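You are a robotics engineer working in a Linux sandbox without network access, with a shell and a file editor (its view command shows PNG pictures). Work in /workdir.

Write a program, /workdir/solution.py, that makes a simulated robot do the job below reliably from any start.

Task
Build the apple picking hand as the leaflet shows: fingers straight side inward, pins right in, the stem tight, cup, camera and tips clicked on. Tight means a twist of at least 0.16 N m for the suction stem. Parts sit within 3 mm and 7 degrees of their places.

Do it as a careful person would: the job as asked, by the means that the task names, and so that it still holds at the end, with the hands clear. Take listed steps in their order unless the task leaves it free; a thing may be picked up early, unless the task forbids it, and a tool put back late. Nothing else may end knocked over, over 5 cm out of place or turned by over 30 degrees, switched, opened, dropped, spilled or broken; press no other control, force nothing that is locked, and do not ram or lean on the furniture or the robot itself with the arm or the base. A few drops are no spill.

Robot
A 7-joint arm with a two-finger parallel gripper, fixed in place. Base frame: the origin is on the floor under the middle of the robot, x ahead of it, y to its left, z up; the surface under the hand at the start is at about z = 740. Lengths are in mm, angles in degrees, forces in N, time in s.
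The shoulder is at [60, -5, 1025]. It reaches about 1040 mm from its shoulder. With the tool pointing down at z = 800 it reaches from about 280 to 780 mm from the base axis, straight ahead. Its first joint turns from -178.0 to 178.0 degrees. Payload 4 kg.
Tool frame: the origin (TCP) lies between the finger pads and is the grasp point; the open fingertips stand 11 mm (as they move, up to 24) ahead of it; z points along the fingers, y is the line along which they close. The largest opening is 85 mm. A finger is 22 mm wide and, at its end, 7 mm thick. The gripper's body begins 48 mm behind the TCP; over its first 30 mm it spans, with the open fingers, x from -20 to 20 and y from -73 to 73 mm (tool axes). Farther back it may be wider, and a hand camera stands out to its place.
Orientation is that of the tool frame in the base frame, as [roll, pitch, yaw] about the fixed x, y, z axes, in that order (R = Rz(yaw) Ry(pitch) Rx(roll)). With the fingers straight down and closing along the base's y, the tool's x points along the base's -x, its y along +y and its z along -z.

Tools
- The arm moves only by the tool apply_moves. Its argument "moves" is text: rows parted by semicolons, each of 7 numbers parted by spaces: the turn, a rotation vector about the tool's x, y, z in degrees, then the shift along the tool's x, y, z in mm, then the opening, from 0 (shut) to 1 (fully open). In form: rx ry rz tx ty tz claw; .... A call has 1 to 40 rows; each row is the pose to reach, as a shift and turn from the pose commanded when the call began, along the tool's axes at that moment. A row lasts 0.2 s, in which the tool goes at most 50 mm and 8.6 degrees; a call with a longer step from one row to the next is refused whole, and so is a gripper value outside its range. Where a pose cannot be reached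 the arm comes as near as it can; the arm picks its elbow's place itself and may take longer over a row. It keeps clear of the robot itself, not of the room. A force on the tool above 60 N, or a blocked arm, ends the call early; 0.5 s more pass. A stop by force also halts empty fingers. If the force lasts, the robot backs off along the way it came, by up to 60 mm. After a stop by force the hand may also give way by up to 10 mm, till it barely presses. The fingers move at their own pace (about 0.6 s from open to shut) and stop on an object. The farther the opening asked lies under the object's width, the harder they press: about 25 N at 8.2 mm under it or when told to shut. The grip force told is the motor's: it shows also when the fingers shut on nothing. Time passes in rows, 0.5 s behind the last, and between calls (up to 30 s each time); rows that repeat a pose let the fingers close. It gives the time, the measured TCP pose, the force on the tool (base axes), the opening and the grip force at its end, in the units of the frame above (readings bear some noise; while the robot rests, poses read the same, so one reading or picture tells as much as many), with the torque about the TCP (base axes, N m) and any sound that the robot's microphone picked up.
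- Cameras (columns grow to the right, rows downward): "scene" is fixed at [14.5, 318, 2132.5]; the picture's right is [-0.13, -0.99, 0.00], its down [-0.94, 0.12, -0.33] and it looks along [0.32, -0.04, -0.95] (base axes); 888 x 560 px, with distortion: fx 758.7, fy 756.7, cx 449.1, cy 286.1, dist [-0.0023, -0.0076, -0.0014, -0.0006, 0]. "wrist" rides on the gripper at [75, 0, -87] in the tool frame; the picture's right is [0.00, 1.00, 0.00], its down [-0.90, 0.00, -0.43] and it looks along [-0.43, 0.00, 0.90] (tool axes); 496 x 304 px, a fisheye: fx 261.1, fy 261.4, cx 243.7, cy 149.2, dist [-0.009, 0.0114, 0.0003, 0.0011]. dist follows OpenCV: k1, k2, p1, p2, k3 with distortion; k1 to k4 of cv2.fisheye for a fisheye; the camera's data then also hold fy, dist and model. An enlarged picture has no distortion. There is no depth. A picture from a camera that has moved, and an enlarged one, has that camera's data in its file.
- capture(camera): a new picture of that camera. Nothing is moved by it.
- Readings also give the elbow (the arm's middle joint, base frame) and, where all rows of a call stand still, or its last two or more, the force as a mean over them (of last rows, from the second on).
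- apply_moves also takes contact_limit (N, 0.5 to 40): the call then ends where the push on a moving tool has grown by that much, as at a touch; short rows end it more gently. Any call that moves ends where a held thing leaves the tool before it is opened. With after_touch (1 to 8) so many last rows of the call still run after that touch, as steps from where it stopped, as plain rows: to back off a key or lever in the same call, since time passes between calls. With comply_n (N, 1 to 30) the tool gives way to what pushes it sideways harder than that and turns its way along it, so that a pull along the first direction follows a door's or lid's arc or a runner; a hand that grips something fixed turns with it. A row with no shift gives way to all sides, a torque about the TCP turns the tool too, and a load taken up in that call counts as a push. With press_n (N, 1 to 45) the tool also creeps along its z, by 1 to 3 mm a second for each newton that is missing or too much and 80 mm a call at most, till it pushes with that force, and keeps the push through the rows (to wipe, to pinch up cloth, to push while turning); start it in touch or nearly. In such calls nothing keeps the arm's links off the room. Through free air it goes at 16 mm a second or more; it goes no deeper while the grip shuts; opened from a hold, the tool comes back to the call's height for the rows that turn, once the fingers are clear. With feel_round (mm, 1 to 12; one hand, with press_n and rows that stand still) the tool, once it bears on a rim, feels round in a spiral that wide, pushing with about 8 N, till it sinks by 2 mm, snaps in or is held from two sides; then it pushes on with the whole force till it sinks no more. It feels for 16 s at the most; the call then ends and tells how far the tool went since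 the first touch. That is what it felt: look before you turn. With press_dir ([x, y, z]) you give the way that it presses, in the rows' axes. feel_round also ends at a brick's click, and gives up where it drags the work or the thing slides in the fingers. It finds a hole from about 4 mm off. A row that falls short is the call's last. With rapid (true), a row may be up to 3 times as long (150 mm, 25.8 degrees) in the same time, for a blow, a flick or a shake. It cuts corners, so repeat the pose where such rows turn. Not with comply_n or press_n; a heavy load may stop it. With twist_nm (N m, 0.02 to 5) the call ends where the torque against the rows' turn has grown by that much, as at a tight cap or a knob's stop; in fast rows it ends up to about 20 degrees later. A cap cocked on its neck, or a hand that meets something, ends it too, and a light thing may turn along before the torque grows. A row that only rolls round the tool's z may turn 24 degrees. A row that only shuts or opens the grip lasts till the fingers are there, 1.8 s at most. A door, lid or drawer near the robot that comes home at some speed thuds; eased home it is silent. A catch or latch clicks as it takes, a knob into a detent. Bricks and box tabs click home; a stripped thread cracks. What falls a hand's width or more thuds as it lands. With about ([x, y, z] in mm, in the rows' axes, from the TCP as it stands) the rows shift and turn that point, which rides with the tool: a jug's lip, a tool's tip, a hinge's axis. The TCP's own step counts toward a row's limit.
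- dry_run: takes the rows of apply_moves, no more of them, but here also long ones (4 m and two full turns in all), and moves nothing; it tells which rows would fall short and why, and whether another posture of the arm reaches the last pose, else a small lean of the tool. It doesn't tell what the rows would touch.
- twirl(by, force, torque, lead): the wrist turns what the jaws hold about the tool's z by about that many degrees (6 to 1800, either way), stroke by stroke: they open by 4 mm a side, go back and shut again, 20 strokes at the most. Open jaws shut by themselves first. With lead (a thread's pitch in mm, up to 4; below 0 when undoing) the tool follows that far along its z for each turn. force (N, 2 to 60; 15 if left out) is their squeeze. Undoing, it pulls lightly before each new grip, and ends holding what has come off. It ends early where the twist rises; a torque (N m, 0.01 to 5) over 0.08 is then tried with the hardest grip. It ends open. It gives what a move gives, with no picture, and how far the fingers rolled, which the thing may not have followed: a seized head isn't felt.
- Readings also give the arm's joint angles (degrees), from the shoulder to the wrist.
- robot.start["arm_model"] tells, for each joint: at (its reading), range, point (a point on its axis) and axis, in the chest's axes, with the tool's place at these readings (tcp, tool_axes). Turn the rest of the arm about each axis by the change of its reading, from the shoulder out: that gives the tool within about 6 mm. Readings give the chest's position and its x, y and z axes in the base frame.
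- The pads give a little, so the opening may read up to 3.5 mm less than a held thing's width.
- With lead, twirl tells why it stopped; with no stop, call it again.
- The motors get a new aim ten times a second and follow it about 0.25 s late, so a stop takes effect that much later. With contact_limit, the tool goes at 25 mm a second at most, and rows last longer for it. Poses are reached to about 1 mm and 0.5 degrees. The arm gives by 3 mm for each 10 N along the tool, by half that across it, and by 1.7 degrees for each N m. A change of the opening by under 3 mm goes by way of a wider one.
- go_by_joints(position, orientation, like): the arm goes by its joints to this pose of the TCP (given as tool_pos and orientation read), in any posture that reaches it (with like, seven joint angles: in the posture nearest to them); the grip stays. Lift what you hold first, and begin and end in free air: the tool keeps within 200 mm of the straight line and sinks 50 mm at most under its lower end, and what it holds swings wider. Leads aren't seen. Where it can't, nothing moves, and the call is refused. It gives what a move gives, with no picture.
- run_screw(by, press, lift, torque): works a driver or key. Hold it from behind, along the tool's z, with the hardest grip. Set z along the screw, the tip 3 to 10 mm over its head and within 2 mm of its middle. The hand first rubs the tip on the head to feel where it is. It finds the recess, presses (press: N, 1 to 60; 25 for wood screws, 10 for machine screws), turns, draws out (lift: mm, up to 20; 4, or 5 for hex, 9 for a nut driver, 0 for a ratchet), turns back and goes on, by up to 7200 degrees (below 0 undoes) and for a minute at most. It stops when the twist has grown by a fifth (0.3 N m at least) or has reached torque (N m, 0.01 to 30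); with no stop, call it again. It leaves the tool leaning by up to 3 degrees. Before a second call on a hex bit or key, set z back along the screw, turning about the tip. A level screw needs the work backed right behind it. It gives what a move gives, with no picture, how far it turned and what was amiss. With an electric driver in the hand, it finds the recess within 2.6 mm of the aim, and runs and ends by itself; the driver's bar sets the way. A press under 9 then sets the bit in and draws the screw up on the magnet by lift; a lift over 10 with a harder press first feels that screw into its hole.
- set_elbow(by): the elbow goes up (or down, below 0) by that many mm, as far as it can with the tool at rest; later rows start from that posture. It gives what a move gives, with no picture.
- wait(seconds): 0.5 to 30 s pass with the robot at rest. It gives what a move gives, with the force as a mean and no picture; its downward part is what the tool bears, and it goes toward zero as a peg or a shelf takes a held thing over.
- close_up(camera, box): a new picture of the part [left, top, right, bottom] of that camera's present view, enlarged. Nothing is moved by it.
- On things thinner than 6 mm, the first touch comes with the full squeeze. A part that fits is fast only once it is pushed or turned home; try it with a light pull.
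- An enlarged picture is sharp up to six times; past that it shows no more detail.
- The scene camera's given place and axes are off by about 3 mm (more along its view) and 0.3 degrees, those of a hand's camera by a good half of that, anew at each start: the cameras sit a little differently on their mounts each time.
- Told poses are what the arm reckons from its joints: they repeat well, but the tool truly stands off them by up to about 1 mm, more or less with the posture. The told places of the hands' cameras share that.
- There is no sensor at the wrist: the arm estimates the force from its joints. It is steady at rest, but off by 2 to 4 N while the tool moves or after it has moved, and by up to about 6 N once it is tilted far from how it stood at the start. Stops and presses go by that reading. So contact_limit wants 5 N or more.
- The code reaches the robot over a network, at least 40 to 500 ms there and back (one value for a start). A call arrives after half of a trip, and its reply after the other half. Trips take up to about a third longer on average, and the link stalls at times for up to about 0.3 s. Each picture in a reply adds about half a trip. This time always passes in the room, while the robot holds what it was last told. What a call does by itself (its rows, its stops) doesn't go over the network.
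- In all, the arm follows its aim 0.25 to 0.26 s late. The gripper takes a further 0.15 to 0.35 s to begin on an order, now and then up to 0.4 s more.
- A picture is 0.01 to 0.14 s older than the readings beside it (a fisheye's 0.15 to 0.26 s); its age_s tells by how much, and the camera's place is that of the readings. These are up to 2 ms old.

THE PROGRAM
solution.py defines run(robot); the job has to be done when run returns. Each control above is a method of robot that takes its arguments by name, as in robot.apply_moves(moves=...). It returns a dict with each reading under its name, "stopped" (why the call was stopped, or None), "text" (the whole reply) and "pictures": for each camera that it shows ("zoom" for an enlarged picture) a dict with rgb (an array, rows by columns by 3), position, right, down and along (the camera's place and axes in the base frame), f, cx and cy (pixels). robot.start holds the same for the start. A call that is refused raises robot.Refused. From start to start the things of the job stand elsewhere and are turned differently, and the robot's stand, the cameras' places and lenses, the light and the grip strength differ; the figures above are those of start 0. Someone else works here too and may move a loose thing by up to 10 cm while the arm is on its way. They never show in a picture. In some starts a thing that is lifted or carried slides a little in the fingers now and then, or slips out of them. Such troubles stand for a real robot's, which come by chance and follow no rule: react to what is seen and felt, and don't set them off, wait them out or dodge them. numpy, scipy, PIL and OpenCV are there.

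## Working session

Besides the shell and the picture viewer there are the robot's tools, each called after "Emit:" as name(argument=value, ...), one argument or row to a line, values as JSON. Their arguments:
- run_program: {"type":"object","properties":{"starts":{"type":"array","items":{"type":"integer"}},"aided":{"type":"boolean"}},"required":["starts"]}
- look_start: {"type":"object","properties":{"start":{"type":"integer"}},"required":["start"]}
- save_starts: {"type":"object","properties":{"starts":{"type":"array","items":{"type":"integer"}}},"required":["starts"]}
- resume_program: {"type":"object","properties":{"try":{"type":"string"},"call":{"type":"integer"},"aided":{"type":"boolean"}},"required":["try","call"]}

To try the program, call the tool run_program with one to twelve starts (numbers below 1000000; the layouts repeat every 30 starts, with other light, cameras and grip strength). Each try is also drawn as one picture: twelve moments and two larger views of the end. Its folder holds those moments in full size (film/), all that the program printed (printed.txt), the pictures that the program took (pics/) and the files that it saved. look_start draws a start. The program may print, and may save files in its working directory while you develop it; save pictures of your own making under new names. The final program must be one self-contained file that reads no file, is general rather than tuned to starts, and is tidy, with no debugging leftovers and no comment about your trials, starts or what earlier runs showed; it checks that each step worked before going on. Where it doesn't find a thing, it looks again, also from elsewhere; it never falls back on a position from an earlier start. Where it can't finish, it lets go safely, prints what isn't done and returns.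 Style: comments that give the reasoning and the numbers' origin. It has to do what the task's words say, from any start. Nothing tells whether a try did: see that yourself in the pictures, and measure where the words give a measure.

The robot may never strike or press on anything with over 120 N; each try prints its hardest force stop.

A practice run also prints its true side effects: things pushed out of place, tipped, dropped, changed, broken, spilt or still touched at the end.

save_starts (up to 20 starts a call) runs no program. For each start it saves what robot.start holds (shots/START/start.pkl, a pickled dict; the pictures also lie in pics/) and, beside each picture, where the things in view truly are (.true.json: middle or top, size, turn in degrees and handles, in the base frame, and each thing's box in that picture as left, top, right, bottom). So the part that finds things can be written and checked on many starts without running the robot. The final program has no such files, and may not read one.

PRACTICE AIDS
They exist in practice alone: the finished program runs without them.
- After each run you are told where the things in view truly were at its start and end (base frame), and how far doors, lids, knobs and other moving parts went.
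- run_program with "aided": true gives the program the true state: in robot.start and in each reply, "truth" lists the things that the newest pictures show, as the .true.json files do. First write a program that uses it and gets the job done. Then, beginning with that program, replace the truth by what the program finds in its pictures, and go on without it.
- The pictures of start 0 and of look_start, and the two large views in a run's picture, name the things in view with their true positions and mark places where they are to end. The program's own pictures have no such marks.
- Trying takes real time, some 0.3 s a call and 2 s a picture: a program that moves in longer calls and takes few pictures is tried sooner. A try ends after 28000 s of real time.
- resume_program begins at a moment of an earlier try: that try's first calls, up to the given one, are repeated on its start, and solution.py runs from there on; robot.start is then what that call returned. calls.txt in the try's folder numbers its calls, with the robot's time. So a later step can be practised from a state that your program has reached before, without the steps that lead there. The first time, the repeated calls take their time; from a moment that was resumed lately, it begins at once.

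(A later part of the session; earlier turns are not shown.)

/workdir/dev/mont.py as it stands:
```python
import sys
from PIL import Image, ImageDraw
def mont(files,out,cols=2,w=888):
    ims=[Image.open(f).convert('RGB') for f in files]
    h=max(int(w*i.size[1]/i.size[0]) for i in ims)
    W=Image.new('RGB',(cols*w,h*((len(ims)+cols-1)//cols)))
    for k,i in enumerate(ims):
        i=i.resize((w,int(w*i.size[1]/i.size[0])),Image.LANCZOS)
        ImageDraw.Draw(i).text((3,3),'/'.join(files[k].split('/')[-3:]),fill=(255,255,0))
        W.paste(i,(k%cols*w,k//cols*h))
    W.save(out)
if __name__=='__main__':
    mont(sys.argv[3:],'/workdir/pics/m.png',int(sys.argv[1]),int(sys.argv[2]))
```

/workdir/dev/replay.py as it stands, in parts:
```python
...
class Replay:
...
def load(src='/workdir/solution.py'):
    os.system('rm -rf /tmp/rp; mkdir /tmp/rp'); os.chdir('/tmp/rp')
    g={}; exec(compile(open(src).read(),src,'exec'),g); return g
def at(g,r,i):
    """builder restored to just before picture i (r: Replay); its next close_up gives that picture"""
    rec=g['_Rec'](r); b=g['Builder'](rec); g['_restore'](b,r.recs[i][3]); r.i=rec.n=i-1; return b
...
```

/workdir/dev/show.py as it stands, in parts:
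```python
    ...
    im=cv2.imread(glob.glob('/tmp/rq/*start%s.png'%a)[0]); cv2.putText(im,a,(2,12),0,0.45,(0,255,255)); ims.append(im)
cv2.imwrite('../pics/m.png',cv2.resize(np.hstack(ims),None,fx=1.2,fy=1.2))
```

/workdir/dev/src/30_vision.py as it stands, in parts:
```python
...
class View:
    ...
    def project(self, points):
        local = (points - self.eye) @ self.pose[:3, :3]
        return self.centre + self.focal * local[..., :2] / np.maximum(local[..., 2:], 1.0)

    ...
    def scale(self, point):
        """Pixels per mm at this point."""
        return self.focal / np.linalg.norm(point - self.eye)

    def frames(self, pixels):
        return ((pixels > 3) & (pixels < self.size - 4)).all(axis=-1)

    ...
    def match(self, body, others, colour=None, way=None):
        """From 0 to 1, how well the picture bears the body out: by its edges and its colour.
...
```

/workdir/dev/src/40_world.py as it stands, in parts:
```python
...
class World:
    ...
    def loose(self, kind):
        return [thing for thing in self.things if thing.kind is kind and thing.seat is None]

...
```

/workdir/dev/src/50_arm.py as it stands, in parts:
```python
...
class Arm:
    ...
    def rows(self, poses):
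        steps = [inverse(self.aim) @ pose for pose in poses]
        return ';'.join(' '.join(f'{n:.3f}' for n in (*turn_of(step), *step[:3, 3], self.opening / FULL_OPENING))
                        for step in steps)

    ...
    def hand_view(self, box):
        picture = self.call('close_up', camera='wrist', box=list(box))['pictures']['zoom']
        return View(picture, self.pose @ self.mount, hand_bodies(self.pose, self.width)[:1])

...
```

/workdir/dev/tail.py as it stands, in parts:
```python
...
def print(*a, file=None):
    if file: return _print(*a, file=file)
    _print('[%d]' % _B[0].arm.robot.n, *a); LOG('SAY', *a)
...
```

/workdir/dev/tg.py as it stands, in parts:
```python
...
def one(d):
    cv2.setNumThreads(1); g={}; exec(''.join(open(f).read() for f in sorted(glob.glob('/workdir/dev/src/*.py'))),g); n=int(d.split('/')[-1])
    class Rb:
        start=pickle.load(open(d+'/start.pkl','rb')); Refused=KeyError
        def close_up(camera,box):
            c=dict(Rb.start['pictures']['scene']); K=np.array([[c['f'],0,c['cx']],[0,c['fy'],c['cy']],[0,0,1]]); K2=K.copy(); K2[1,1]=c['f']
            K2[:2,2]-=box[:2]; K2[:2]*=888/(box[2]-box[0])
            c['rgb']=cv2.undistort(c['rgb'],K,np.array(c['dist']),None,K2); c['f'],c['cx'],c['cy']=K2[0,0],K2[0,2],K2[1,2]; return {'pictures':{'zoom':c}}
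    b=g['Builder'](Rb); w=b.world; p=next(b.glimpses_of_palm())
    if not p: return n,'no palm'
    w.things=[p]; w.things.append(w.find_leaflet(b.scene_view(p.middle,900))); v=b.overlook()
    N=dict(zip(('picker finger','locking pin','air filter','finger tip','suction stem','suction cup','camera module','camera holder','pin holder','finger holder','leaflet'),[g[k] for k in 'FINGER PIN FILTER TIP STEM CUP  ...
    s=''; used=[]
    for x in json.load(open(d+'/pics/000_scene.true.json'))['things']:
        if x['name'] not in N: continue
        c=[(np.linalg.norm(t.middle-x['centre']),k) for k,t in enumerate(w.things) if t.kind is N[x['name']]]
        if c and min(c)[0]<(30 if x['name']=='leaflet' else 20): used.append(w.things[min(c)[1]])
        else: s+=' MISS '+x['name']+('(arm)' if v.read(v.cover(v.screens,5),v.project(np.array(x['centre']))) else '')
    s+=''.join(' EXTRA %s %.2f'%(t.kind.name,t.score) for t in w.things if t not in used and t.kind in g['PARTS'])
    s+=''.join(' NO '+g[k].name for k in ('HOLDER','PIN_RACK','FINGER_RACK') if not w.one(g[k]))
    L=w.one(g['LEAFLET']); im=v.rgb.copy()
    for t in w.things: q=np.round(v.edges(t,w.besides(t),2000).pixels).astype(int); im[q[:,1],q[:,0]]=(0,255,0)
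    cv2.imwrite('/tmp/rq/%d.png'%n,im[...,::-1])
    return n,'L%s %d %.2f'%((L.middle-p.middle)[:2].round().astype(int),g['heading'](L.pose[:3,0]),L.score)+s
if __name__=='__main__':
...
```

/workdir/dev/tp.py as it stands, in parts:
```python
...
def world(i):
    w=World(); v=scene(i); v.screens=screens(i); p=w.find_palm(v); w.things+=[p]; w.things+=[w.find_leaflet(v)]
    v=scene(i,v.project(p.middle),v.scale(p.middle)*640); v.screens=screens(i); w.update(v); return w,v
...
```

```bash
cd /workdir/dev; cat lg.sh; W=230 ./lg.sh 023_start45 168 204
```

```text
#!/bin/bash
# lg.sh RUN FROM TO : log lines between calls ; lg.sh RUN : summary
d=$(ls -d /workdir/runs/*$1 | tail -1)
if [ -z "$2" ]; then awk -v P="${P:-TUMBLED|FAULT|DRAW|INSERT|SAY|RAKE}" '/^  /{n=$1} $0 ~ "^(" P ")" {if ($0==last) c++; else {if (c) print "   x" c+1; c=0; print n, $0}; last=$0}' $d/log.txt | tr -s ' ' | sed "s/Trying again, since //; s/array//g; s/[',()]//g" | cut -c1-130
else awk -v a=$2 -v b=$3 '/^  /{n=$1} n>=a&&n<=b' $d/log.txt | tr -s ' ' | sed "s/'//g; s/apply {moves: /mv{/; s/contact_limit/cl/; s/stopped in row \([0-9]*\): the force on the tool changed.*/CONTACT \1/; s/close_up {camera: \([a-z]*\), box: \[\([0-9]*\).*/pic \1 \2/; s/,//g; s/ q \[[^]]*\]//" | cut -c1-${W:-190}; fi
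 168 mv{2} t 405.5 [578.2 261.5 960.0] F [1.5 0.4 -0.2] w 60.3/0 
 169 pic wrist 104
UPDATE tip:0.93 | n 17
 170 mv{19} t 410.2 [299.5 -179.2 1059.6] F [1.1 -0.6 -0.8] w 60.3/0 
 171 pic scene 101
UPDATE rack:0.97 rack:0.75 pin:1.00 pin:1.00 tip:0.99 tip:0.98 tip:0.93 lder:0.67 pin:0.81 | n 18
 172 mv{13} t 414.1 [576.7 17.7 909.0] F [1.7 -2.2 0.0] w 60.3/0 
 173 pic wrist 104
UPDATE rack:0.69 pin:0.88 pin:0.86 lder:0.57 pin:0.64L | n 18
PLAN pin [ 595.25 13.13 745.91 126.67 1.33 -126.68] tilt 9 roll 0 cost 4.4 0.4 open 21 hold [ 47.44 0. 30.77 -0. -100. -0. ] to palm
 174 mv{2} t 418.8 [576.8 17.8 909.2] F [1.2 -1.6 0.0] w 21.3/0 
 175 mv{9} t 421.3 [534.5 12.0 817.2] F [2.6 -0.9 -0.7] w 21.3/0 
 176 pic wrist 104
UPDATE rack:0.66 pin:0.91 pin:0.46L | n 18
SAY Trying again since the pin is no longer where it was.
 177 mv{8} t 424.1 [552.3 19.1 909.4] F [0.7 -0.2 -0.4] w 21.3/0 
 178 mv{2} t 425.6 [552.3 19.1 909.4] F [0.9 0.1 -0.3] w 60.3/0 
 179 pic wrist 104
UPDATE rack:0.65 pin:0.93 pin:0.86 lder:0.72 pin:0.72L | n 18
 180 mv{20} t 430.9 [553.1 18.8 909.1] F [2.0 0.8 0.1] w 60.3/0 
 181 mv{1} t 431.7 [553.1 18.8 909.2] F [1.9 1.1 0.3] w 60.3/0 
 182 pic wrist 104
UPDATE rack:0.62 pin:0.93 pin:0.92 pin:0.62L | n 18
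 183 mv{20} t 436.7 [552.9 18.1 909.7] F [0.6 0.8 -1.2] w 60.3/0 
 184 mv{20} t 441.3 [553.4 18.2 909.6] F [1.0 0.4 0.3] w 60.3/0 
 185 mv{3} t 442.5 [553.0 18.6 909.7] F [1.4 -0.2 -0.7] w 60.3/0 
 186 pic wrist 104
UPDATE rack:0.60 pin:0.98 pin:0.96 lder:0.70 pin:0.68L | n 18
TUMBLED pin [553. 18. 746.] (0.75 array([582.7 17.7 771.6]) axis array([-1.  -0.02 -0.08]) low 24.1 False)
 187 mv{3} t 446.5 [582.5 17.3 909.4] F [1.4 -0.7 -0.2] w 60.3/0 
 188 pic wrist 104
UPDATE rack:0.69 pin:0.90 pin:0.94 pin:0.72L | n 18
PLAN pin [604.06 18.04 773.4 88.81 -59.78 -80.11] tilt 25 roll 0 cost 1.0 1.2 open 29 hold [ 42.01 0. 33.43 -0. -110. -0. ] to palm
 189 mv{2} t 449.0 [582.7 17.4 909.9] F [1.1 -1.2 -0.2] w 29.1/0 
 190 mv{20} t 453.6 [531.2 9.6 831.8] F [1.1 -0.4 -1.7] w 29.1/0 
 191 mv{2} t 454.7 [531.1 9.7 831.0] F [1.9 -0.4 -1.3] w 29.1/0 
 192 pic wrist 104
UPDATE rack:0.69 pin:0.94 pin:0.92 pin:0.84L | n 18
PLAN pin [604.66 18.48 773.41 88.74 -59.98 -80.26] tilt 25 roll -1 cost 1.0 0.7 open 29 hold [ 42.01 0. 33.43 -0. -110. -0. ] to palm
 193 mv{2} t 456.7 [532.1 11.0 831.1] F [2.5 0.5 -1.1] w 29.1/0 
 194 mv{11 cl: 9.0} t 459.6 [552.8 15.6 786.1] F [2.2 0.7 0.5] w 29.1/0 
 195 mv{2} t 461.0 [552.7 15.7 786.2] F [2.2 0.1 0.1] w 12.7/38 
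 196 mv{7} t 463.0 [552.8 15.3 816.4] F [1.6 -0.5 -3.2] w 12.7/38 
PUT pin tilt 19 roll -27 at [468.39 210.03 818.46] open 29 palm
 197 mv{18} t 467.2 [422.4 222.0 878.1] F [0.9 0.7 1.7] w 12.7/38 stopped in row 17: the force on the tool passed its limit at 68 N (the readings are from after the stop); the commanded pose is now the measured one
SAY Trying again since the arm stopped in row 17: the force on the tool passed its limit at 68 N (the readings are from after the stop).
PUT pin tilt 19 roll -27 at [468.39 210.03 818.46] open 29 palm
 198 mv{5} t 468.5 [424.6 225.4 877.1] F [1.2 0.7 3.3] w 12.7/38 stopped in row 4: the force on the tool passed its limit at 80 N (the readings are from after the stop); the commanded pose is now the measured one
SAY Trying again since the arm stopped in row 4: the force on the tool passed its limit at 80 N (the readings are from after the stop).
PUT pin tilt 19 roll -27 at [468.39 210.03 818.46] open 29 palm
 199 mv{5} t 469.8 [425.2 226.6 876.5] F [0.2 -0.6 3.6] w 12.7/37 stopped in row 4: the force on the tool passed its limit at 81 N (the readings are from after the stop); the commanded pose is now the measured one
SAY Trying again since the arm stopped in row 4: the force on the tool passed its limit at 81 N (the readings are from after the stop).
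PUT pin tilt 20 roll -87 at [331.68 250.64 765.99] open 29 None
 200 mv{12} t 472.1 [359.7 244.7 840.7] F [3.3 -0.8 -0.1] w 0.0/27 stopped in row 9: the held thing left the tool; the commanded pose is now the measured one
SAY Trying again since the arm stopped in row 9: the held thing left the tool.
 201 mv{2} t 473.7 [359.4 244.8 841.2] F [1.5 -0.1 0.6] w 20.8/0 
SAY Trying again since the pin slipped out of the fingers.
 202 mv{9} t 476.1 [359.6 244.4 961.2] F [1.5 -1.4 -1.3] w 20.8/0 
 203 mv{2} t 477.7 [359.6 244.4 961.1] F [1.2 -0.6 -0.9] w 60.1/0 
 204 pic wrist 104
UPDATE tip:0.92 | n 17
```

```bash
cd /workdir/dev; P="FAULT|SAY|RAKE|TUMBLED" ./lg.sh 023_start127 | head -30
```

```text
268 SAY the arm stopped in row 11: the held thing left the tool.
269 SAY the finger tip slipped out of the fingers.
344 SAY the finger tip is not on its seat.
354 TUMBLED finger tip [669. 81. 759.] 0.95 [670.6 73.3 800. ] axis [ 0.97 0.25 -0.01] low 51.3 False
356 SAY the hand has no room at the finger tip.
364 TUMBLED finger tip [670. 73. 800.] 0.94 [670.5 73.3 799.6] axis [0.97 0.25 0.09] low 50.0 False
369 SAY the hand has no room at the finger tip.
378 TUMBLED finger tip [670. 73. 800.] 0.93 [670.6 73.1 799.4] axis [0.96 0.26 0.11] low 49.6 False
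380 SAY the hand has no room at the finger tip.
388 TUMBLED finger tip [671. 73. 799.] 0.91 [670.5 73.5 800.1] axis [0.96 0.26 0.07] low 50.7 False
393 SAY the hand has no room at the finger tip.
402 TUMBLED finger tip [670. 74. 800.] 0.95 [670.3 73.4 800. ] axis [ 0.97 0.25 -0.01] low 51.3 False
404 SAY the hand has no room at the finger tip.
412 TUMBLED finger tip [670. 73. 800.] 0.95 [670.4 73.5 799.8] axis [ 0.97 0.24 -0.02] low 51.1 False
417 SAY the hand has no room at the finger tip.
426 TUMBLED finger tip [670. 74. 800.] 0.96 [670.3 73.5 800.1] axis [ 0.97 0.24 -0.03] low 51.4 False
428 SAY the hand has no room at the finger tip.
436 TUMBLED finger tip [670. 73. 800.] 0.93 [670.4 73.5 799.9] axis [ 0.97 0.25 -0.01] low 51.3 False
441 SAY the hand has no room at the finger tip.
450 TUMBLED finger tip [670. 74. 800.] 0.96 [670.3 73.4 800.1] axis [0.97 0.24 0.01] low 51.3 False
455 SAY the hand has no room at the finger tip.
464 TUMBLED finger tip [670. 73. 800.] 0.93 [670.5 73.5 800.1] axis [0.97 0.25 0. ] low 51.5 False
469 SAY the hand has no room at the finger tip.
478 TUMBLED finger tip [670. 74. 800.] 0.95 [670.4 73.5 799.8] axis [0.97 0.25 0.01] low 51.1 False
483 SAY the hand has no room at the finger tip.
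492 TUMBLED finger tip [670. 74. 800.] 0.95 [670.5 73.5 800. ] axis [0.97 0.25 0. ] low 51.4 False
494 SAY the hand has no room at the finger tip.
502 TUMBLED finger tip [670. 73. 800.] 0.91 [670.4 73.5 800. ] axis [ 0.97 0.24 -0.02] low 51.3 False
507 SAY the hand has no room at the finger tip.
516 TUMBLED finger tip [670. 74. 800.] 0.93 [670.4 73.4 799.7] axis [0.97 0.25 0.07] low 50.2 False
```

```bash
cd /workdir/dev; W=230 ./lg.sh 023_start45 1 12 | grep -v " mv"; P="UPDATE" ./lg.sh 023_start45 | head -32 | cut -c1-140; ls ../runs/023_start45/v1[67]* ../runs/023_start45/v19*; python3 mont.py 3 560 ../runs/023_start45/v171_look.jpg ../runs/023_start45/v173_look.jpg ../runs/023_start45/v176_look.jpg ../runs/023_start45/v182_look.jpg ../runs/023_start45/v186_look.jpg ../runs/023_start45/v192_look.jpg
```

```text
 2 go_by {} t 5.6 [480.0 8.6 1079.9] F [1.0 -0.8 -1.1] w 85.3/0 
 3 pic scene 0
 4 pic scene 0
 5 pic scene 100
UPDATE nger:0.92 nger:0.88 nger:0.92 pin:0.93 pin:0.87 cup:0.90 stem:0.73 tip:1.00 tip:0.99 tip:0.98 lter:1.00 | n 15
 7 pic scene 0
 8 pic scene 100
UPDATE rack:0.61 rack:0.71 nger:0.92 nger:0.92 nger:0.93 pin:0.98 pin:0.94 cup:0.87 stem:0.73 tip:1.00 tip:0.98 tip:0.99 lter:1.00 pin:0.87L mera:0.92 | n 18
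 10 pic wrist 104
CALIB True [ 75.8 0.19 -85.2 -19.99 -19.93 88.41]
 11 pic wrist 104
UPDATE rack:0.75 pin:0.98 pin:0.99 cup:0.91 stem:0.78 | n 18
5 UPDATE nger:0.92 nger:0.88 nger:0.92 pin:0.93 pin:0.87 cup:0.90 stem:0.73 tip:1.00 tip:0.99 tip:0.98 lter:1.00 | n 15
8 UPDATE rack:0.61 rack:0.71 nger:0.92 nger:0.92 nger:0.93 pin:0.98 pin:0.94 cup:0.87 stem:0.73 tip:1.00 tip:0.98 tip:0.99 lter:1.
11 UPDATE rack:0.75 pin:0.98 pin:0.99 cup:0.91 stem:0.78 | n 18
13 UPDATE cup:0.91 lter:1.00 lder:0.82 | n 18
16 UPDATE cup:0.93 lter:1.00 | n 18
33 UPDATE pin:0.96 pin:0.98 stem:0.71 tip:0.99 pin:0.79L | n 18
36 UPDATE stem:0.71 | n 18
64 UPDATE pin:0.99 pin:1.00 cup:0.92 pin:0.77L | n 19
67 UPDATE pin:1.00 pin:1.00 cup:0.92 pin:0.78L | n 19
83 UPDATE lder:0.77 mera:0.82 | n 19
86 UPDATE lder:0.67 mera:0.93 | n 17
104 UPDATE rack:0.79 nger:0.86 nger:0.95 nger:0.95 tip:1.00 tip:0.91 tip:0.99 | n 17
107 UPDATE rack:0.86 nger:0.98 nger:0.87 nger:0.90 tip:1.00 | n 17
124 UPDATE rack:0.73 nger:0.95 nger:0.93 tip:0.96 | n 17
127 UPDATE rack:0.93 nger:0.92 nger:0.90 tip:0.99 tip:0.96 | n 17
145 UPDATE rack:0.71 nger:0.95 tip:0.99 tip:1.00 tip:0.98 | n 17
149 UPDATE rack:0.97 nger:0.99 tip:0.98 | n 17
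169 UPDATE tip:0.93 | n 17
171 UPDATE rack:0.97 rack:0.75 pin:1.00 pin:1.00 tip:0.99 tip:0.98 tip:0.93 lder:0.67 pin:0.81 | n 18
173 UPDATE rack:0.69 pin:0.88 pin:0.86 lder:0.57 pin:0.64L | n 18
176 UPDATE rack:0.66 pin:0.91 pin:0.46L | n 18
179 UPDATE rack:0.65 pin:0.93 pin:0.86 lder:0.72 pin:0.72L | n 18
182 UPDATE rack:0.62 pin:0.93 pin:0.92 pin:0.62L | n 18
186 UPDATE rack:0.60 pin:0.98 pin:0.96 lder:0.70 pin:0.68L | n 18
188 UPDATE rack:0.69 pin:0.90 pin:0.94 pin:0.72L | n 18
192 UPDATE rack:0.69 pin:0.94 pin:0.92 pin:0.84L | n 18
204 UPDATE tip:0.92 | n 17
206 UPDATE rack:0.97 tip:1.00 tip:0.98 tip:0.93 lder:0.70 pin:0.76L pin:0.70 | n 17
209 UPDATE rack:0.97 tip:1.00 tip:0.98 tip:0.93 lder:0.70 pin:0.72L pin:0.64 | n 17
211 UPDATE rack:0.97 tip:1.00 tip:1.00 pin:0.79L | n 16
213 UPDATE | n 15
 x2
../runs/023_start45/v166_insp.jpg
../runs/023_start45/v169_look.jpg
../runs/023_start45/v171_look.jpg
../runs/023_start45/v173_look.jpg
../runs/023_start45/v176_look.jpg
../runs/023_start45/v179_look.jpg
../runs/023_start45/v192_look.jpg
```

View /workdir/pics/m.png

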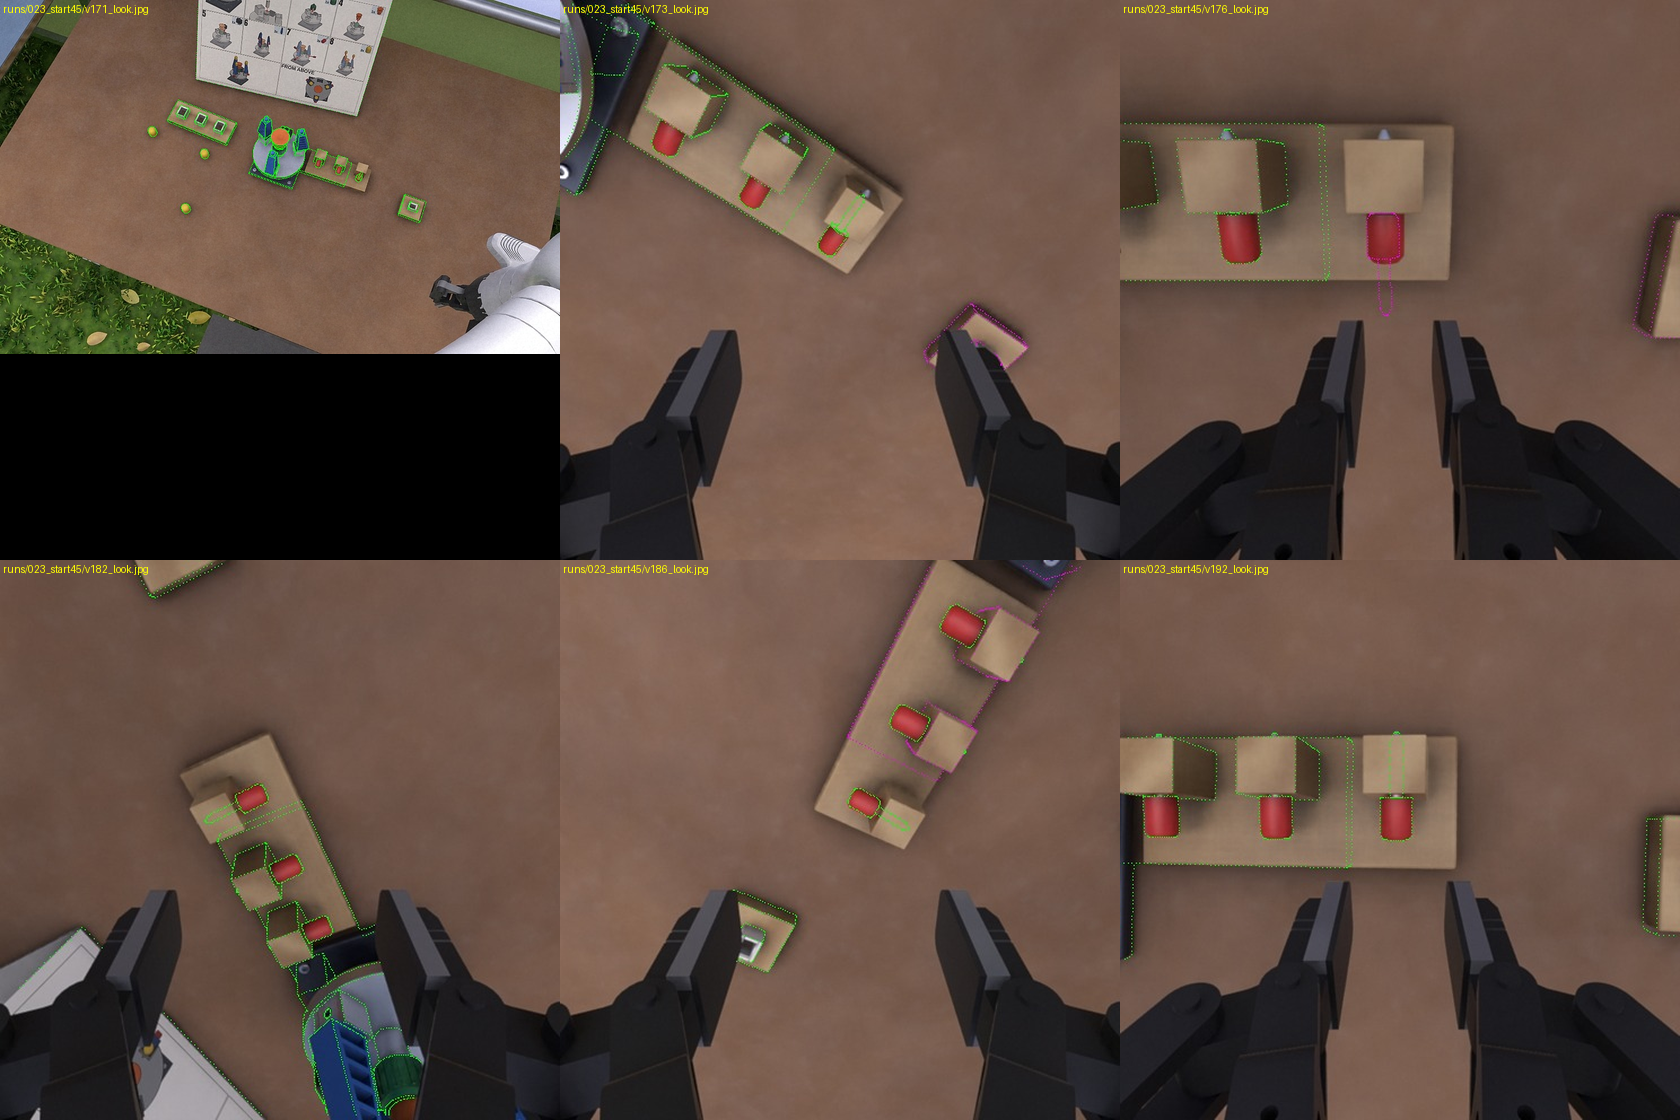

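```bash
cd /workdir/dev; W=200 ./lg.sh 023_start127 262 346 | grep -v "^UPDATE\|pic wrist" | cut -c1-170; ls ../runs/023_start127/v3[0-5]*
```

```text
PLAN finger tip [573.13 150.18 739.13 -0. -0. -0.14] tilt 6 roll -61 cost 0.0 0.1 open 35 hold [ -0.37 0. 28.69 0. 174. 0. ] to palm
 263 mv{2} t 568.2 [567.5 155.7 818.0] F [0.8 -0.3 -1.1] w 35.5/0 
 264 mv{12 cl: 9.0} t 571.2 [571.4 151.8 767.1] F [1.0 1.6 -0.8] w 35.5/0 
 265 mv{2} t 572.6 [571.4 151.8 767.1] F [1.7 1.4 -0.7] w 18.8/42 
 266 mv{4} t 573.9 [561.6 163.2 770.2] F [-0.1 -1.4 0.0] w 18.8/42 
 267 mv{6} t 575.7 [561.2 163.4 797.1] F [-0.1 -1.4 -2.1] w 18.8/42 
PUT finger tip tilt 5 roll -54 at [671.46 101.29 914.09] open 35 palm
 268 mv{11} t 578.4 [668.9 104.0 942.4] F [-0.1 0.0 -1.8] w 0.0/34 stopped in row 11: the held thing left the tool; the commanded pose is now the measured one
SAY Trying again since the arm stopped in row 11: the held thing left the tool.
 269 mv{2} t 579.8 [668.9 104.0 942.4] F [-0.8 -0.7 -0.4] w 26.8/0 
SAY Trying again since the finger tip slipped out of the fingers.
 270 mv{3} t 580.9 [668.5 104.0 958.6] F [1.2 -1.5 -2.2] w 26.8/0 
 271 mv{2} t 582.3 [668.5 104.1 959.1] F [0.7 -0.3 -1.7] w 60.0/0 
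 273 mv{8} t 584.9 [570.5 222.8 909.7] F [1.7 -0.4 -2.7] w 60.0/0 
PLAN finger tip [570.29 222.71 739.12 -0. 0. 0.09] tilt 0 roll -53 cost 0.0 0.1 open 35 hold [ -0. 0. 28.71 0. 180. 0. ] to palm
 275 mv{2} t 586.8 [570.5 222.7 909.6] F [2.0 -1.6 -1.7] w 34.8/0 
 276 mv{8} t 589.0 [570.5 222.7 817.5] F [1.6 -1.3 0.1] w 34.8/0 
PLAN finger tip [570.82 223.23 739.11 -0. 0. 0.04] tilt 0 roll -53 cost 0.0 0.0 open 35 hold [ -0. 0. 28.71 0. 180. 0. ] to palm
 278 mv{2} t 590.5 [570.5 222.8 817.5] F [1.8 -0.7 -0.7] w 34.8/0 
 279 mv{11 cl: 9.0} t 593.3 [570.3 223.0 768.4] F [0.2 -1.1 -0.1] w 34.8/0 
 280 mv{2} t 594.8 [570.4 223.0 768.4] F [-0.7 -1.7 -2.8] w 18.8/42 
 281 mv{7} t 596.8 [570.8 223.2 798.3] F [2.1 0.4 -0.2] w 18.8/41 
PUT finger tip tilt 0 roll -36 at [604.21 59.98 915.4 ] open 35 palm
 282 mv{12} t 599.9 [604.6 60.5 945.4] F [-1.2 0.1 -3.0] w 18.8/42 
HELD finger tip moved [-0.17 0.01 -0.07 0.03 0.55 -0. ] foot [-0.06 0.01 -0.08] match 1.00
PALM True [649.85 59.94 791.12 0. -0. -0.02] seen 0.39 match 0.83
PUT finger tip tilt 0 roll -36 at [604.28 59.77 915.32] open 35 palm
 284 mv{2} t 601.1 [604.4 59.7 934.5] F [-1.0 0.2 -2.8] w 18.8/42 
 285 mv{3 cl: 9.0} t 602.2 [604.4 59.5 928.6] F [-0.2 0.1 -0.8] w 18.8/42 
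 286 mv{7 cl: 7.0} t 604.5 [604.8 60.1 920.0] F [-1.7 -1.7 0.8] w 18.8/42 CONTACT 7
 287 mv{8 press_n: 14.0} t 606.6 [606.8 59.8 915.3] F [-2.8 -1.6 15.0] w 18.8/42 snap 
 288 mv{2} t 607.6 [606.1 59.6 915.4] F [-0.9 -0.1 8.1] w 18.8/42 
INSERT finger tip 0.0 [snap]
 289 mv{2} t 609.4 [606.0 59.6 915.4] F [0.2 0.8 0.5] w 34.8/0 
 290 mv{6} t 611.2 [604.6 59.6 959.6] F [-0.9 0.1 -1.9] w 34.8/0 
PALM True [649.97 60.2 791.13 0. -0. 0.05] seen 0.38 match 0.82
INSPECT finger tip [1.12 0.64] match 1.00
 292 mv{7} t 613.5 [692.4 167.3 933.2] F [0.5 0.2 -1.4] w 34.8/0 
 293 mv{2} t 615.0 [692.4 167.2 933.1] F [0.5 -0.5 -1.6] w 59.7/0 
PLAN finger tip [681.27 162.99 748.62 -9.8 89.61 9.8 ] tilt 0 roll -2 cost 1.6 0.3 open 35 hold [-17. 0. 18.21 0. 90. 0. ] to None
 295 mv{2} t 619.9 [692.4 167.2 933.1] F [1.6 0.1 -0.2] w 34.8/0 
 296 mv{9} t 622.2 [697.6 166.5 816.0] F [1.0 1.1 -1.9] w 34.8/0 
PLAN finger tip [681.72 161.48 748.61 -14.06 89.2 14.06] tilt 0 roll 3 cost 0.6 0.1 open 35 hold [-14. 0. 18.21 0. 90. 0. ] to None
 298 mv{2} t 626.2 [697.5 166.6 816.3] F [0.9 0.6 -2.0] w 34.8/0 
 299 mv{2} t 627.2 [695.0 165.2 817.4] F [2.2 -0.6 -2.7] w 34.8/0 
 301 mv{2} t 628.4 [695.0 165.3 816.0] F [0.4 -1.1 -2.2] w 34.8/0 
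 302 mv{11 cl: 9.0} t 631.2 [694.5 165.8 766.9] F [-0.3 -1.1 -1.2] w 34.8/0 
 303 mv{2} t 632.8 [695.0 166.1 767.3] F [0.9 -0.3 0.1] w 18.8/42 
 304 mv{7} t 634.7 [695.1 166.0 796.7] F [0.4 -0.9 -0.5] w 18.8/42 
PUT finger tip tilt 0 roll -98 at [573.99 210.13 769.89] open 35 None
 305 mv{20} t 639.4 [574.1 210.8 856.9] F [-1.9 0.7 0.7] w 18.8/42 
 306 mv{3} t 640.6 [573.6 210.9 809.7] F [0.4 -0.7 -0.2] w 18.8/42 
HELD finger tip moved [-0.23 0.08 -1.1 0. -2.29 0.02] foot [-0.24 0.08 -1.64] match 0.82
PALM False [649.97 60.2 791.13 0. -0. 0.05] seen 0.00 match 0.00
PUT finger tip tilt 2 roll -98 at [573.97 210.57 768.78] open 35 None
 308 mv{2} t 643.3 [574.3 210.2 808.4] F [2.0 0.9 -1.3] w 18.8/42 
HELD finger tip moved [-0.02 0.03 -0.01 -0. -0.01 0.02] foot [-0.02 0.03 -0.02] match 0.84
PALM False [649.97 60.2 791.13 0. -0. 0.05] seen 0.00 match 0.00
PUT finger tip tilt 2 roll -98 at [574. 210.56 768.77] open 35 None
 310 mv{2} t 644.4 [573.7 210.7 798.2] F [0.3 -0.3 -0.7] w 18.8/42 
 311 mv{11 cl: 7.0} t 647.2 [574.2 210.4 769.0] F [-1.3 1.5 -1.8] w 18.8/42 
 312 mv{2} t 648.6 [574.3 210.4 769.1] F [-1.6 1.3 -1.9] w 35.5/0 
 313 mv{6} t 650.4 [573.3 212.4 818.9] F [-0.6 1.1 -3.0] w 35.5/0 
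 314 mv{8} t 652.5 [573.7 212.2 909.3] F [-1.7 -0.4 -1.0] w 35.5/0 
 315 mv{2} t 653.9 [573.7 212.0 909.4] F [1.0 0.1 -0.5] w 60.4/0 
PLAN finger tip [572.31 223.06 748.61 61.53 73.91 -61.53] tilt 30 roll 78 cost 2.1 1.6 open 35 hold [ 4.26 0. 27.21 -0. -120. -0. ] to palm
 317 mv{2} t 656.1 [573.7 212.0 909.4] F [0.1 -0.9 -1.7] w 35.5/0 
 318 mv{20} t 660.7 [578.1 192.9 873.5] F [-0.7 -0.9 -1.1] w 35.5/0 
 319 mv{15} t 664.3 [580.4 181.4 813.3] F [1.4 -0.4 0.1] w 35.5/0 
PLAN finger tip [572.71 223.4 748.62 63.71 72.68 -63.71] tilt 30 roll 75 cost 2.1 1.1 open 35 hold [ 4.26 0. 27.21 -0. -120. -0. ] to palm
 321 mv{2} t 666.0 [578.0 182.0 813.3] F [0.8 -0.2 -2.1] w 35.5/0 
 322 mv{11 cl: 9.0} t 668.8 [574.5 206.1 769.8] F [1.5 -2.5 -3.3] w 35.5/0 
 323 mv{2} t 670.1 [574.9 206.2 770.1] F [1.4 -0.2 -2.8] w 18.8/42 
 324 mv{6} t 671.9 [575.0 206.1 800.2] F [2.1 -0.3 0.1] w 18.8/42 
PUT finger tip tilt 60 roll -127 at [662.36 81.5 903.47] open 35 palm
 325 mv{8} t 674.1 [575.0 205.9 1079.5] F [-0.9 0.1 -1.7] w 18.8/42 
 326 go_by {} t 676.8 [449.8 156.0 1079.2] F [1.7 -0.8 -1.0] w 18.8/42 
 327 mv{20} t 681.4 [551.4 133.1 1009.0] F [-0.8 -0.6 -1.4] w 18.8/42 
 328 mv{20} t 686.0 [648.3 88.5 942.8] F [-0.8 -1.2 -1.9] w 18.8/42 
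 329 mv{6} t 687.7 [662.3 81.0 932.6] F [0.6 -1.3 -1.9] w 18.8/42 
HELD finger tip moved [-0.22 -0.02 -0.1 -0. -0.42 0.02] foot [-0.29 -0.02 -0.07] match 0.72
PALM False [649.97 60.2 791.13 0. -0. 0.05] seen 0.00 match 0.00
PUT finger tip tilt 58 roll -128 at [663.49 83.48 903.87] open 35 palm
 331 mv{2} t 690.7 [663.1 83.8 922.7] F [2.3 -1.5 -1.1] w 18.8/41 
 332 mv{3 cl: 9.0} t 691.9 [664.0 83.0 916.6] F [1.0 -0.5 -2.1] w 18.8/42 
 333 mv{7 cl: 7.0} t 694.1 [664.5 83.6 911.6] F [1.3 -1.5 -2.5] w 18.8/42 CONTACT 7
 334 mv{8 press_n: 14.0} t 696.2 [665.9 82.2 909.4] F [1.2 -2.2 13.0] w 18.8/42 
 335 mv{2} t 697.2 [665.5 81.4 909.1] F [-0.9 -2.1 11.2] w 18.8/42 
 336 mv{8 press_n: 14.0 feel_round: 3} t 705.1 [660.9 71.8 896.8] F [1.8 -0.5 0.3] w 18.8/42 stopped in row 8: it sank and bears again or is held from two sides; the comm
 337 mv{2} t 706.0 [660.9 71.7 896.9] F [1.7 -0.7 -0.1] w 18.8/42 
INSERT finger tip -7.29 []
 338 mv{2} t 707.4 [660.9 71.8 896.8] F [2.4 -1.6 -2.1] w 35.1/0 
 339 mv{6} t 709.2 [640.8 38.3 928.0] F [1.5 -0.2 -1.2] w 35.1/0 
PALM False [649.97 60.2 791.13 0. -0. 0.05] seen 0.00 match 0.00
 341 mv{13} t 712.7 [674.4 102.1 977.2] F [1.0 0.6 -1.7] w 35.1/0 
PALM True [650.33 60.06 791.14 0. -0. -0.02] seen 0.26 match 0.86
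 343 mv{10} t 715.5 [674.9 102.3 976.4] F [-0.1 -0.6 -1.9] w 35.1/0 
PALM True [650.11 60.02 791.12 -0. -0. -0.02] seen 0.38 match 0.89
INSPECT finger tip None match 0.14
SAY Trying again since the finger tip is not on its seat.
 345 mv{3} t 717.0 [674.6 102.0 958.8] F [0.5 1.0 -0.4] w 35.1/0 
 346 mv{2} t 718.3 [674.6 102.0 958.9] F [1.2 1.1 -0.2] w 60.4/0 
../runs/023_start127/v300_look.jpg
../runs/023_start127/v307_held.jpg
../runs/023_start127/v309_held.jpg
../runs/023_start127/v316_look.jpg
../runs/023_start127/v320_look.jpg
../runs/023_start127/v330_held.jpg
../runs/023_start127/v344_insp.jpg
../runs/023_start127/v347_look.jpg
../runs/023_start127/v349_look.jpg
../runs/023_start127/v351_look.jpg
../runs/023_start127/v354_look.jpg
../runs/023_start127/v354_tum0.jpg
../runs/023_start127/v354_tum1.jpg
../runs/023_start127/v354_tum2.jpg
../runs/023_start127/v356_look.jpg
../runs/023_start127/v358_look.jpg
```

```bash
cd /workdir/dev; python3 mont.py 3 560 ../runs/023_start127/v330_held.jpg ../runs/023_start127/v354_tum0.jpg ../runs/023_start127/v354_tum1.jpg
```

```text
(no output)
```

View /workdir/pics/m.png

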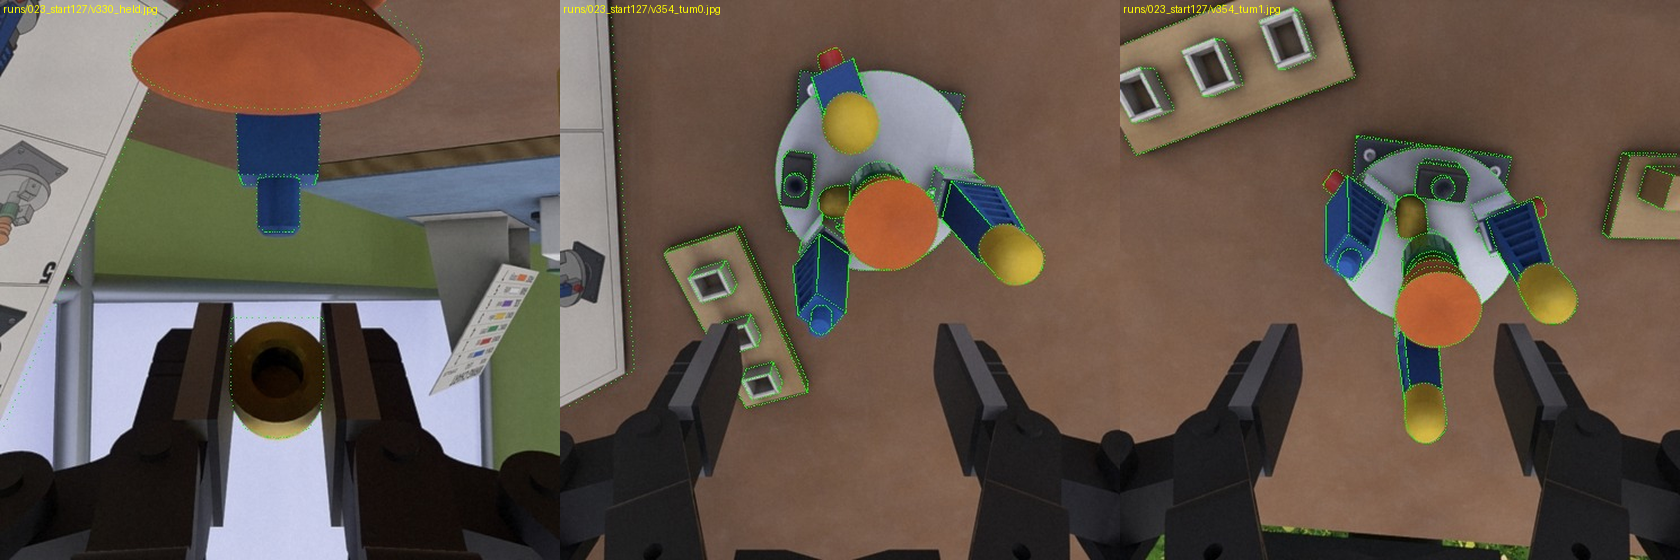

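```bash
cd /workdir/dev; python3 - <<'E'
import cv2,numpy as np
ims=[]
for n in ('294_look','297_look','307_held','316_look','320_look','330_held'):
    im=cv2.imread('../runs/023_start127/v%s.jpg'%n)
    hsv=cv2.cvtColor(im,cv2.COLOR_BGR2HSV); m=((hsv[...,0]>17)&(hsv[...,0]<32)&(hsv[...,1]>150)&(hsv[...,2]>50)).astype(np.uint8)
    k,l,st,c=cv2.connectedComponentsWithStats(m)
    cand=[i for i in range(1,k) if st[i,4]>300]
    i=min(cand,key=lambda i:np.linalg.norm(c[i]-np.array(im.shape[1::-1])/2))
    x,y=c[i].astype(int); r=90 if 'look' in n else 170
    cr=cv2.getRectSubPix(im,(2*r,2*r),(float(x),float(y)))
    cr=cv2.resize(cr,(400,400),interpolation=cv2.INTER_CUBIC); cv2.putText(cr,n,(5,15),0,0.5,(0,255,255)); ims.append(cr)
cv2.imwrite('../pics/m.png',np.vstack([np.hstack(ims[:3]),np.hstack(ims[3:])]))
E
```

```text
(no output)
```

View /workdir/pics/m.png

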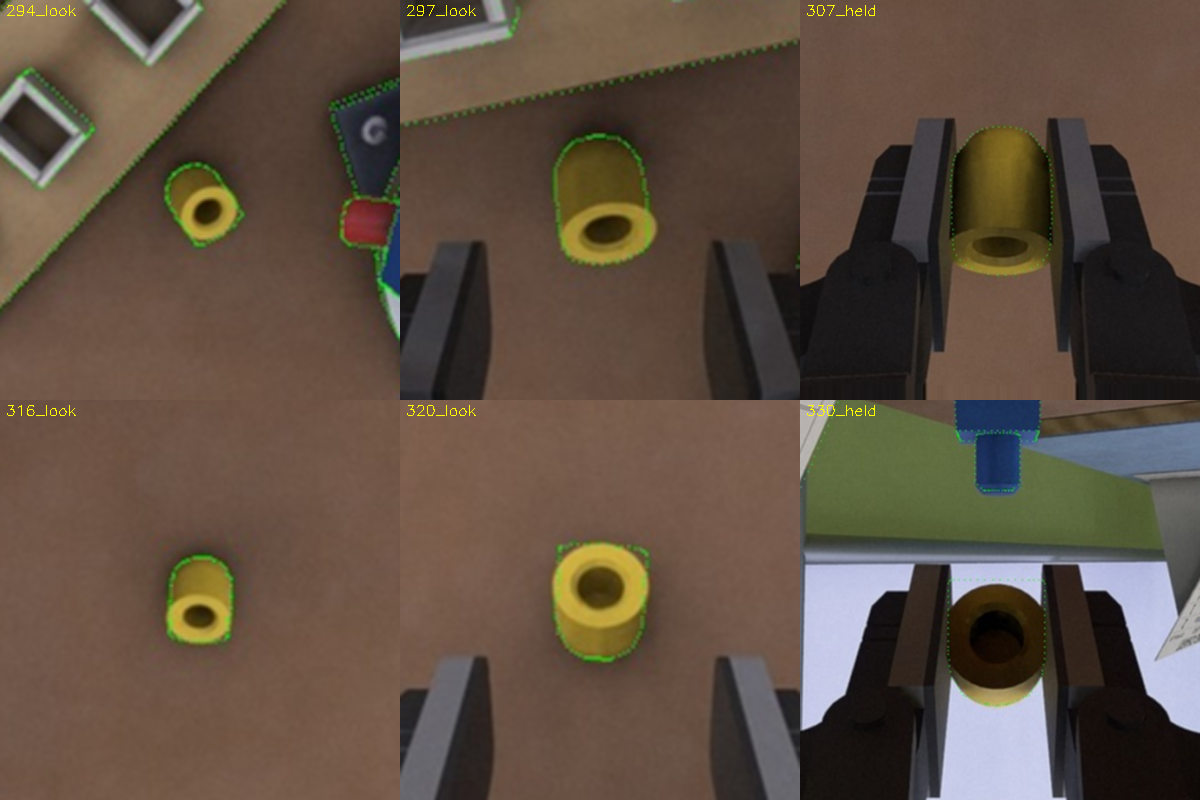

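```bash
cd /workdir/dev; cat replay.py; cat tt.py | head -30; cat th.py | head -40; grep -l "tip:[0-9.]*L" ../runs/*/log.txt
```

```text
"""python3 replay.py RUN [N]: replays a recorded try offline up to call N, in /tmp/rp"""
import sys,os,pickle,glob,numpy as np
from PIL import Image
class End(BaseException): pass
class Replay:
    replay=True
    class Refused(Exception): pass
    def __init__(s,run,upto=10**9):
        s.d=sorted(glob.glob('/workdir/runs/*'+run))[-1]
        s.recs=[]; f=open(s.d+'/rec.pkl','rb')
        while True:
            try: s.recs.append(pickle.load(f))
            except Exception: break
        s.zoom=dict(zip([i for i,r in enumerate(s.recs) if r[0]=='close_up'],sorted(glob.glob(s.d+'/pics/*_zoom.png'),key=lambda f:int(os.path.basename(f).split('_')[0]))))
        s.i=0; s.upto=upto; s.start=s.get(0)
    def get(s,i):
        r=s.recs[i][2]
        if isinstance(r,str): raise s.Refused(r)
        for c,p in r['pictures'].items():
            f=s.zoom[i] if c=='zoom' else s.d+'/pics/%03d_%s.png'%(i,c)
            if os.path.exists(f): p['rgb']=np.array(Image.open(f).convert('RGB'))
        return r
    def __getattr__(s,name):
        def call(**k):
            s.i+=1
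            if s.i>s.upto or s.i>=len(s.recs): raise End('end %d'%s.i)
            if s.recs[s.i][0]!=name: raise End('diverged at %d: %s vs recorded %s'%(s.i,name,s.recs[s.i][0]))
            return s.get(s.i)
        return call
def play(run,upto=10**9,src='/workdir/solution.py',hook=None):
    os.system('rm -rf /tmp/rp; mkdir /tmp/rp'); os.chdir('/tmp/rp')
    g={}; exec(compile(open(src).read(),src,'exec'),g); r=Replay(run,upto)
    if hook: hook(g)
    try: g['run'](r)
    except End as e: print(e)
    return g,g['_B'][0],r
def load(src='/workdir/solution.py'):
    os.system('rm -rf /tmp/rp; mkdir /tmp/rp'); os.chdir('/tmp/rp')
    g={}; exec(compile(open(src).read(),src,'exec'),g); return g
def at(g,r,i):
    """builder restored to just before picture i (r: Replay); its next close_up gives that picture"""
    rec=g['_Rec'](r); b=g['Builder'](rec); g['_restore'](b,r.recs[i][3]); r.i=rec.n=i-1; return b
if __name__=='__main__': play(sys.argv[1],*map(int,sys.argv[2:3]))
import sys,time,numpy as np
from replay import *
def case(g,run,n):
    r=Replay(run); idx=[i for i in r.zoom if i<=n][-3:]; views=[]
    for i in idx:
        b=at(g,r,i); views.append(b.arm.hand_view(g['WIDE'])); del g['_B'][1:]
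    b=at(g,r,min(i for i in r.zoom if i>n)); b.world.things=[t for t in b.world.things if not t.tumbled or t.seat is not None]
    return b,views
CASES=[('017_start60',340,'FINGER',(515,423,812)),('017_start62',285,'FINGER',(584,411,768)),('017_start62',450,'FINGER',(550,525,763)),
('017_start63',854,'FINGER',(510,439,758)),('017_start67',715,'FINGER',(665,220,762)),('017_start64',122,'CAMERA',(773,-35,756)),
('017_start62',624,'PIN',(622,145,759)),('017_start61',272,'FINGER',(630,245,810)),('017_start61',292,'FINGER',(630,245,810)),
('017_start63',176,'FILTER',(560,234,798)),('017_start65',45,'FILTER',(547,93,804)),('017_start66',180,'STEM',(528,64,759)),('017_start66',381,'CAMERA',(597,167,822)),('017_start61',115,'CUP',(659,112,763))]
if __name__=='__main__':
    g=load(); import os,shutil
    for k in map(int,sys.argv[1:]) if sys.argv[1:] else range(len(CASES)):
        run,n,kind,true=CASES[k]; b,views=case(g,run,n); t=time.time()
        p=b.world.find_tumbled(views,g[kind],np.array([true[0]+15,true[1]-10,760.]))
        print(k,run,kind,p and ('%.2f'%p.score,(p.middle-true).round(),p.pose[:3,2]),'%.0fs'%(time.time()-t),flush=True)
        for j in range(3): shutil.copy('v%03d_tum%d.jpg'%(g['_B'][0].arm.robot.n,j),'/workdir/pics/t%d_%d.jpg'%(k,j))
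"""offline check of sight_held on recorded views: compares with colour mask"""
import sys,glob,re,os,numpy as np,cv2,multiprocessing as mp
os.environ['OMP_NUM_THREADS']='1'
sys.path.insert(0,'/workdir/dev'); import replay as R
def one(d):
    os.makedirs('/tmp/rq/%d'%os.getpid(),exist_ok=True); os.chdir('/tmp/rq/%d'%os.getpid())
    g={}; exec(compile(open('/workdir/solution.py').read(),'s','exec'),g); r=R.Replay(d.split('/')[-1]); out=[]
    for f in sorted(glob.glob(d+'/v*_held.jpg')):
        i=int(re.search(r'v(\d+)_held',f)[1]); b=R.at(g,r,i); h0=b.grasp.hold; del g["_B"][1:]
        v=b.arm.hand_view(g['NEAR']); p=b.sight_held(v); k=b.kind
        e=v.edges(p,[]); gaps,found=e.gaps(3); w=e.normals[:,1]**2*e.border
        col=(e.bounds(v.masks[k.colour],e.pixels)*found*(abs(gaps)<1.5)*w).sum()/(w.sum()+1e-9)
        out.append((d.split('/')[-1],i,k.name,col,(b.grasp.hold-h0)[:3,3],g['turn_of'](b.grasp.hold@g['inverse'](h0))[1]))
        im=v.rgb.copy(); q=np.round(e.pixels).astype(int); im[q[:,1],q[:,0]]=(0,255,0)
        cv2.imwrite('/tmp/rq/%s_%d.png'%(d.split('/')[-1],i),im[100:420,130:370,::-1])
    return out
if __name__=='__main__':
    os.system('rm -rf /tmp/rq; mkdir /tmp/rq'); np.set_printoptions(precision=1,suppress=True)
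    ds=sorted(sum((glob.glob('/workdir/runs/%s*'%p) for p in sys.argv[1:]),[]))
    res=sum(mp.Pool(2,maxtasksperchild=1).map(one,ds,chunksize=1),[])
    import pickle; old={}
    if os.path.exists('/tmp/th.pkl'): old={x[:2]:x for x in pickle.load(open('/tmp/th.pkl','rb'))}
    pickle.dump(res,open('/tmp/th.pkl','wb'))
    for k in sorted({x[2] for x in res}):
        a=[x for x in res if x[2]==k]; print(k,len(a),np.round(np.percentile([x[3] for x in a],[0,10,50]),2).tolist(),[(x[0][4:],x[1],round(float(x[3]),2)) for x in sorted(a,key=lambda x:x[3])[:3]])
    for x in res:
        if x[:2] in old and np.abs(old[x[:2]][4]-x[4]).max()>0.8: print('CHG',*x[:3],'%.2f->%.2f'%(old[x[:2]][3],x[3]),old[x[:2]][4],'%.0f'%old[x[:2]][5],x[4],'%.0f'%x[5])
../runs/016_start41/log.txt
../runs/017_start64/log.txt
../runs/017_start66/log.txt
../runs/017_start67/log.txt
../runs/018_start60/log.txt
../runs/018_start62/log.txt
../runs/018_start63/log.txt
../runs/018_start66/log.txt
../runs/018_start70/log.txt
../runs/023_start127/log.txt
```

```bash
cd /workdir/dev; cat > t17.py <<'E'
import sys,glob,re,numpy as np,cv2
from replay import *
g=load(); G=type('G',(),g)
cases=[]
for f in sorted(glob.glob('/workdir/runs/*/log.txt')):
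    n=0; got=[]
    for l in open(f):
        if l.startswith('  '): 
            m=re.match(r'\s+(\d+) ',l); n=int(m[1]) if m else n
        if l.startswith('UPDATE') and re.search(r'tip:[0-9.]*L',l): got.append(n)
    if got: cases.append((f.split('/')[-2],got))
ims=[]
for run,got in cases:
    r=Replay(run); rows=[]
    for i in got:
        nxt=[j for j in r.zoom if j>i]
        if not nxt or r.recs[i][1]['camera']!='wrist': continue
        try: b=at(g,r,i)
        except Exception as e: print(run,e); break
        v=b.arm.hand_view(g['WIDE']); b=at(g,r,min(nxt)); del g['_B'][1:]
        for t in b.world.loose(g['TIP']):
            if not t.upright and v.frames(v.project(t.middle)): rows.append((v.scale(t.middle),i,v.project(t.middle),v.rgb,t.score))
        if len(rows)>10: break
    for s,i,p,rgb,sc in sorted(rows,key=lambda x:-x[0])[:2]:
        h=int(22*s); cr=cv2.resize(cv2.getRectSubPix(rgb,(2*h,2*h),tuple(map(float,p))),(200,200),interpolation=cv2.INTER_CUBIC)[...,::-1].copy()
        cv2.putText(cr,'%s %d %.2f'%(run[:3]+run[9:],i,sc),(3,12),0,0.4,(0,255,255)); ims.append(cr)
while len(ims)%6: ims.append(ims[0]*0)
cv2.imwrite('/workdir/pics/m.png',np.vstack([np.hstack(ims[k:k+6]) for k in range(0,len(ims),6)]))
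E
timeout 500 python3 t17.py
```

```text
(no output)
```

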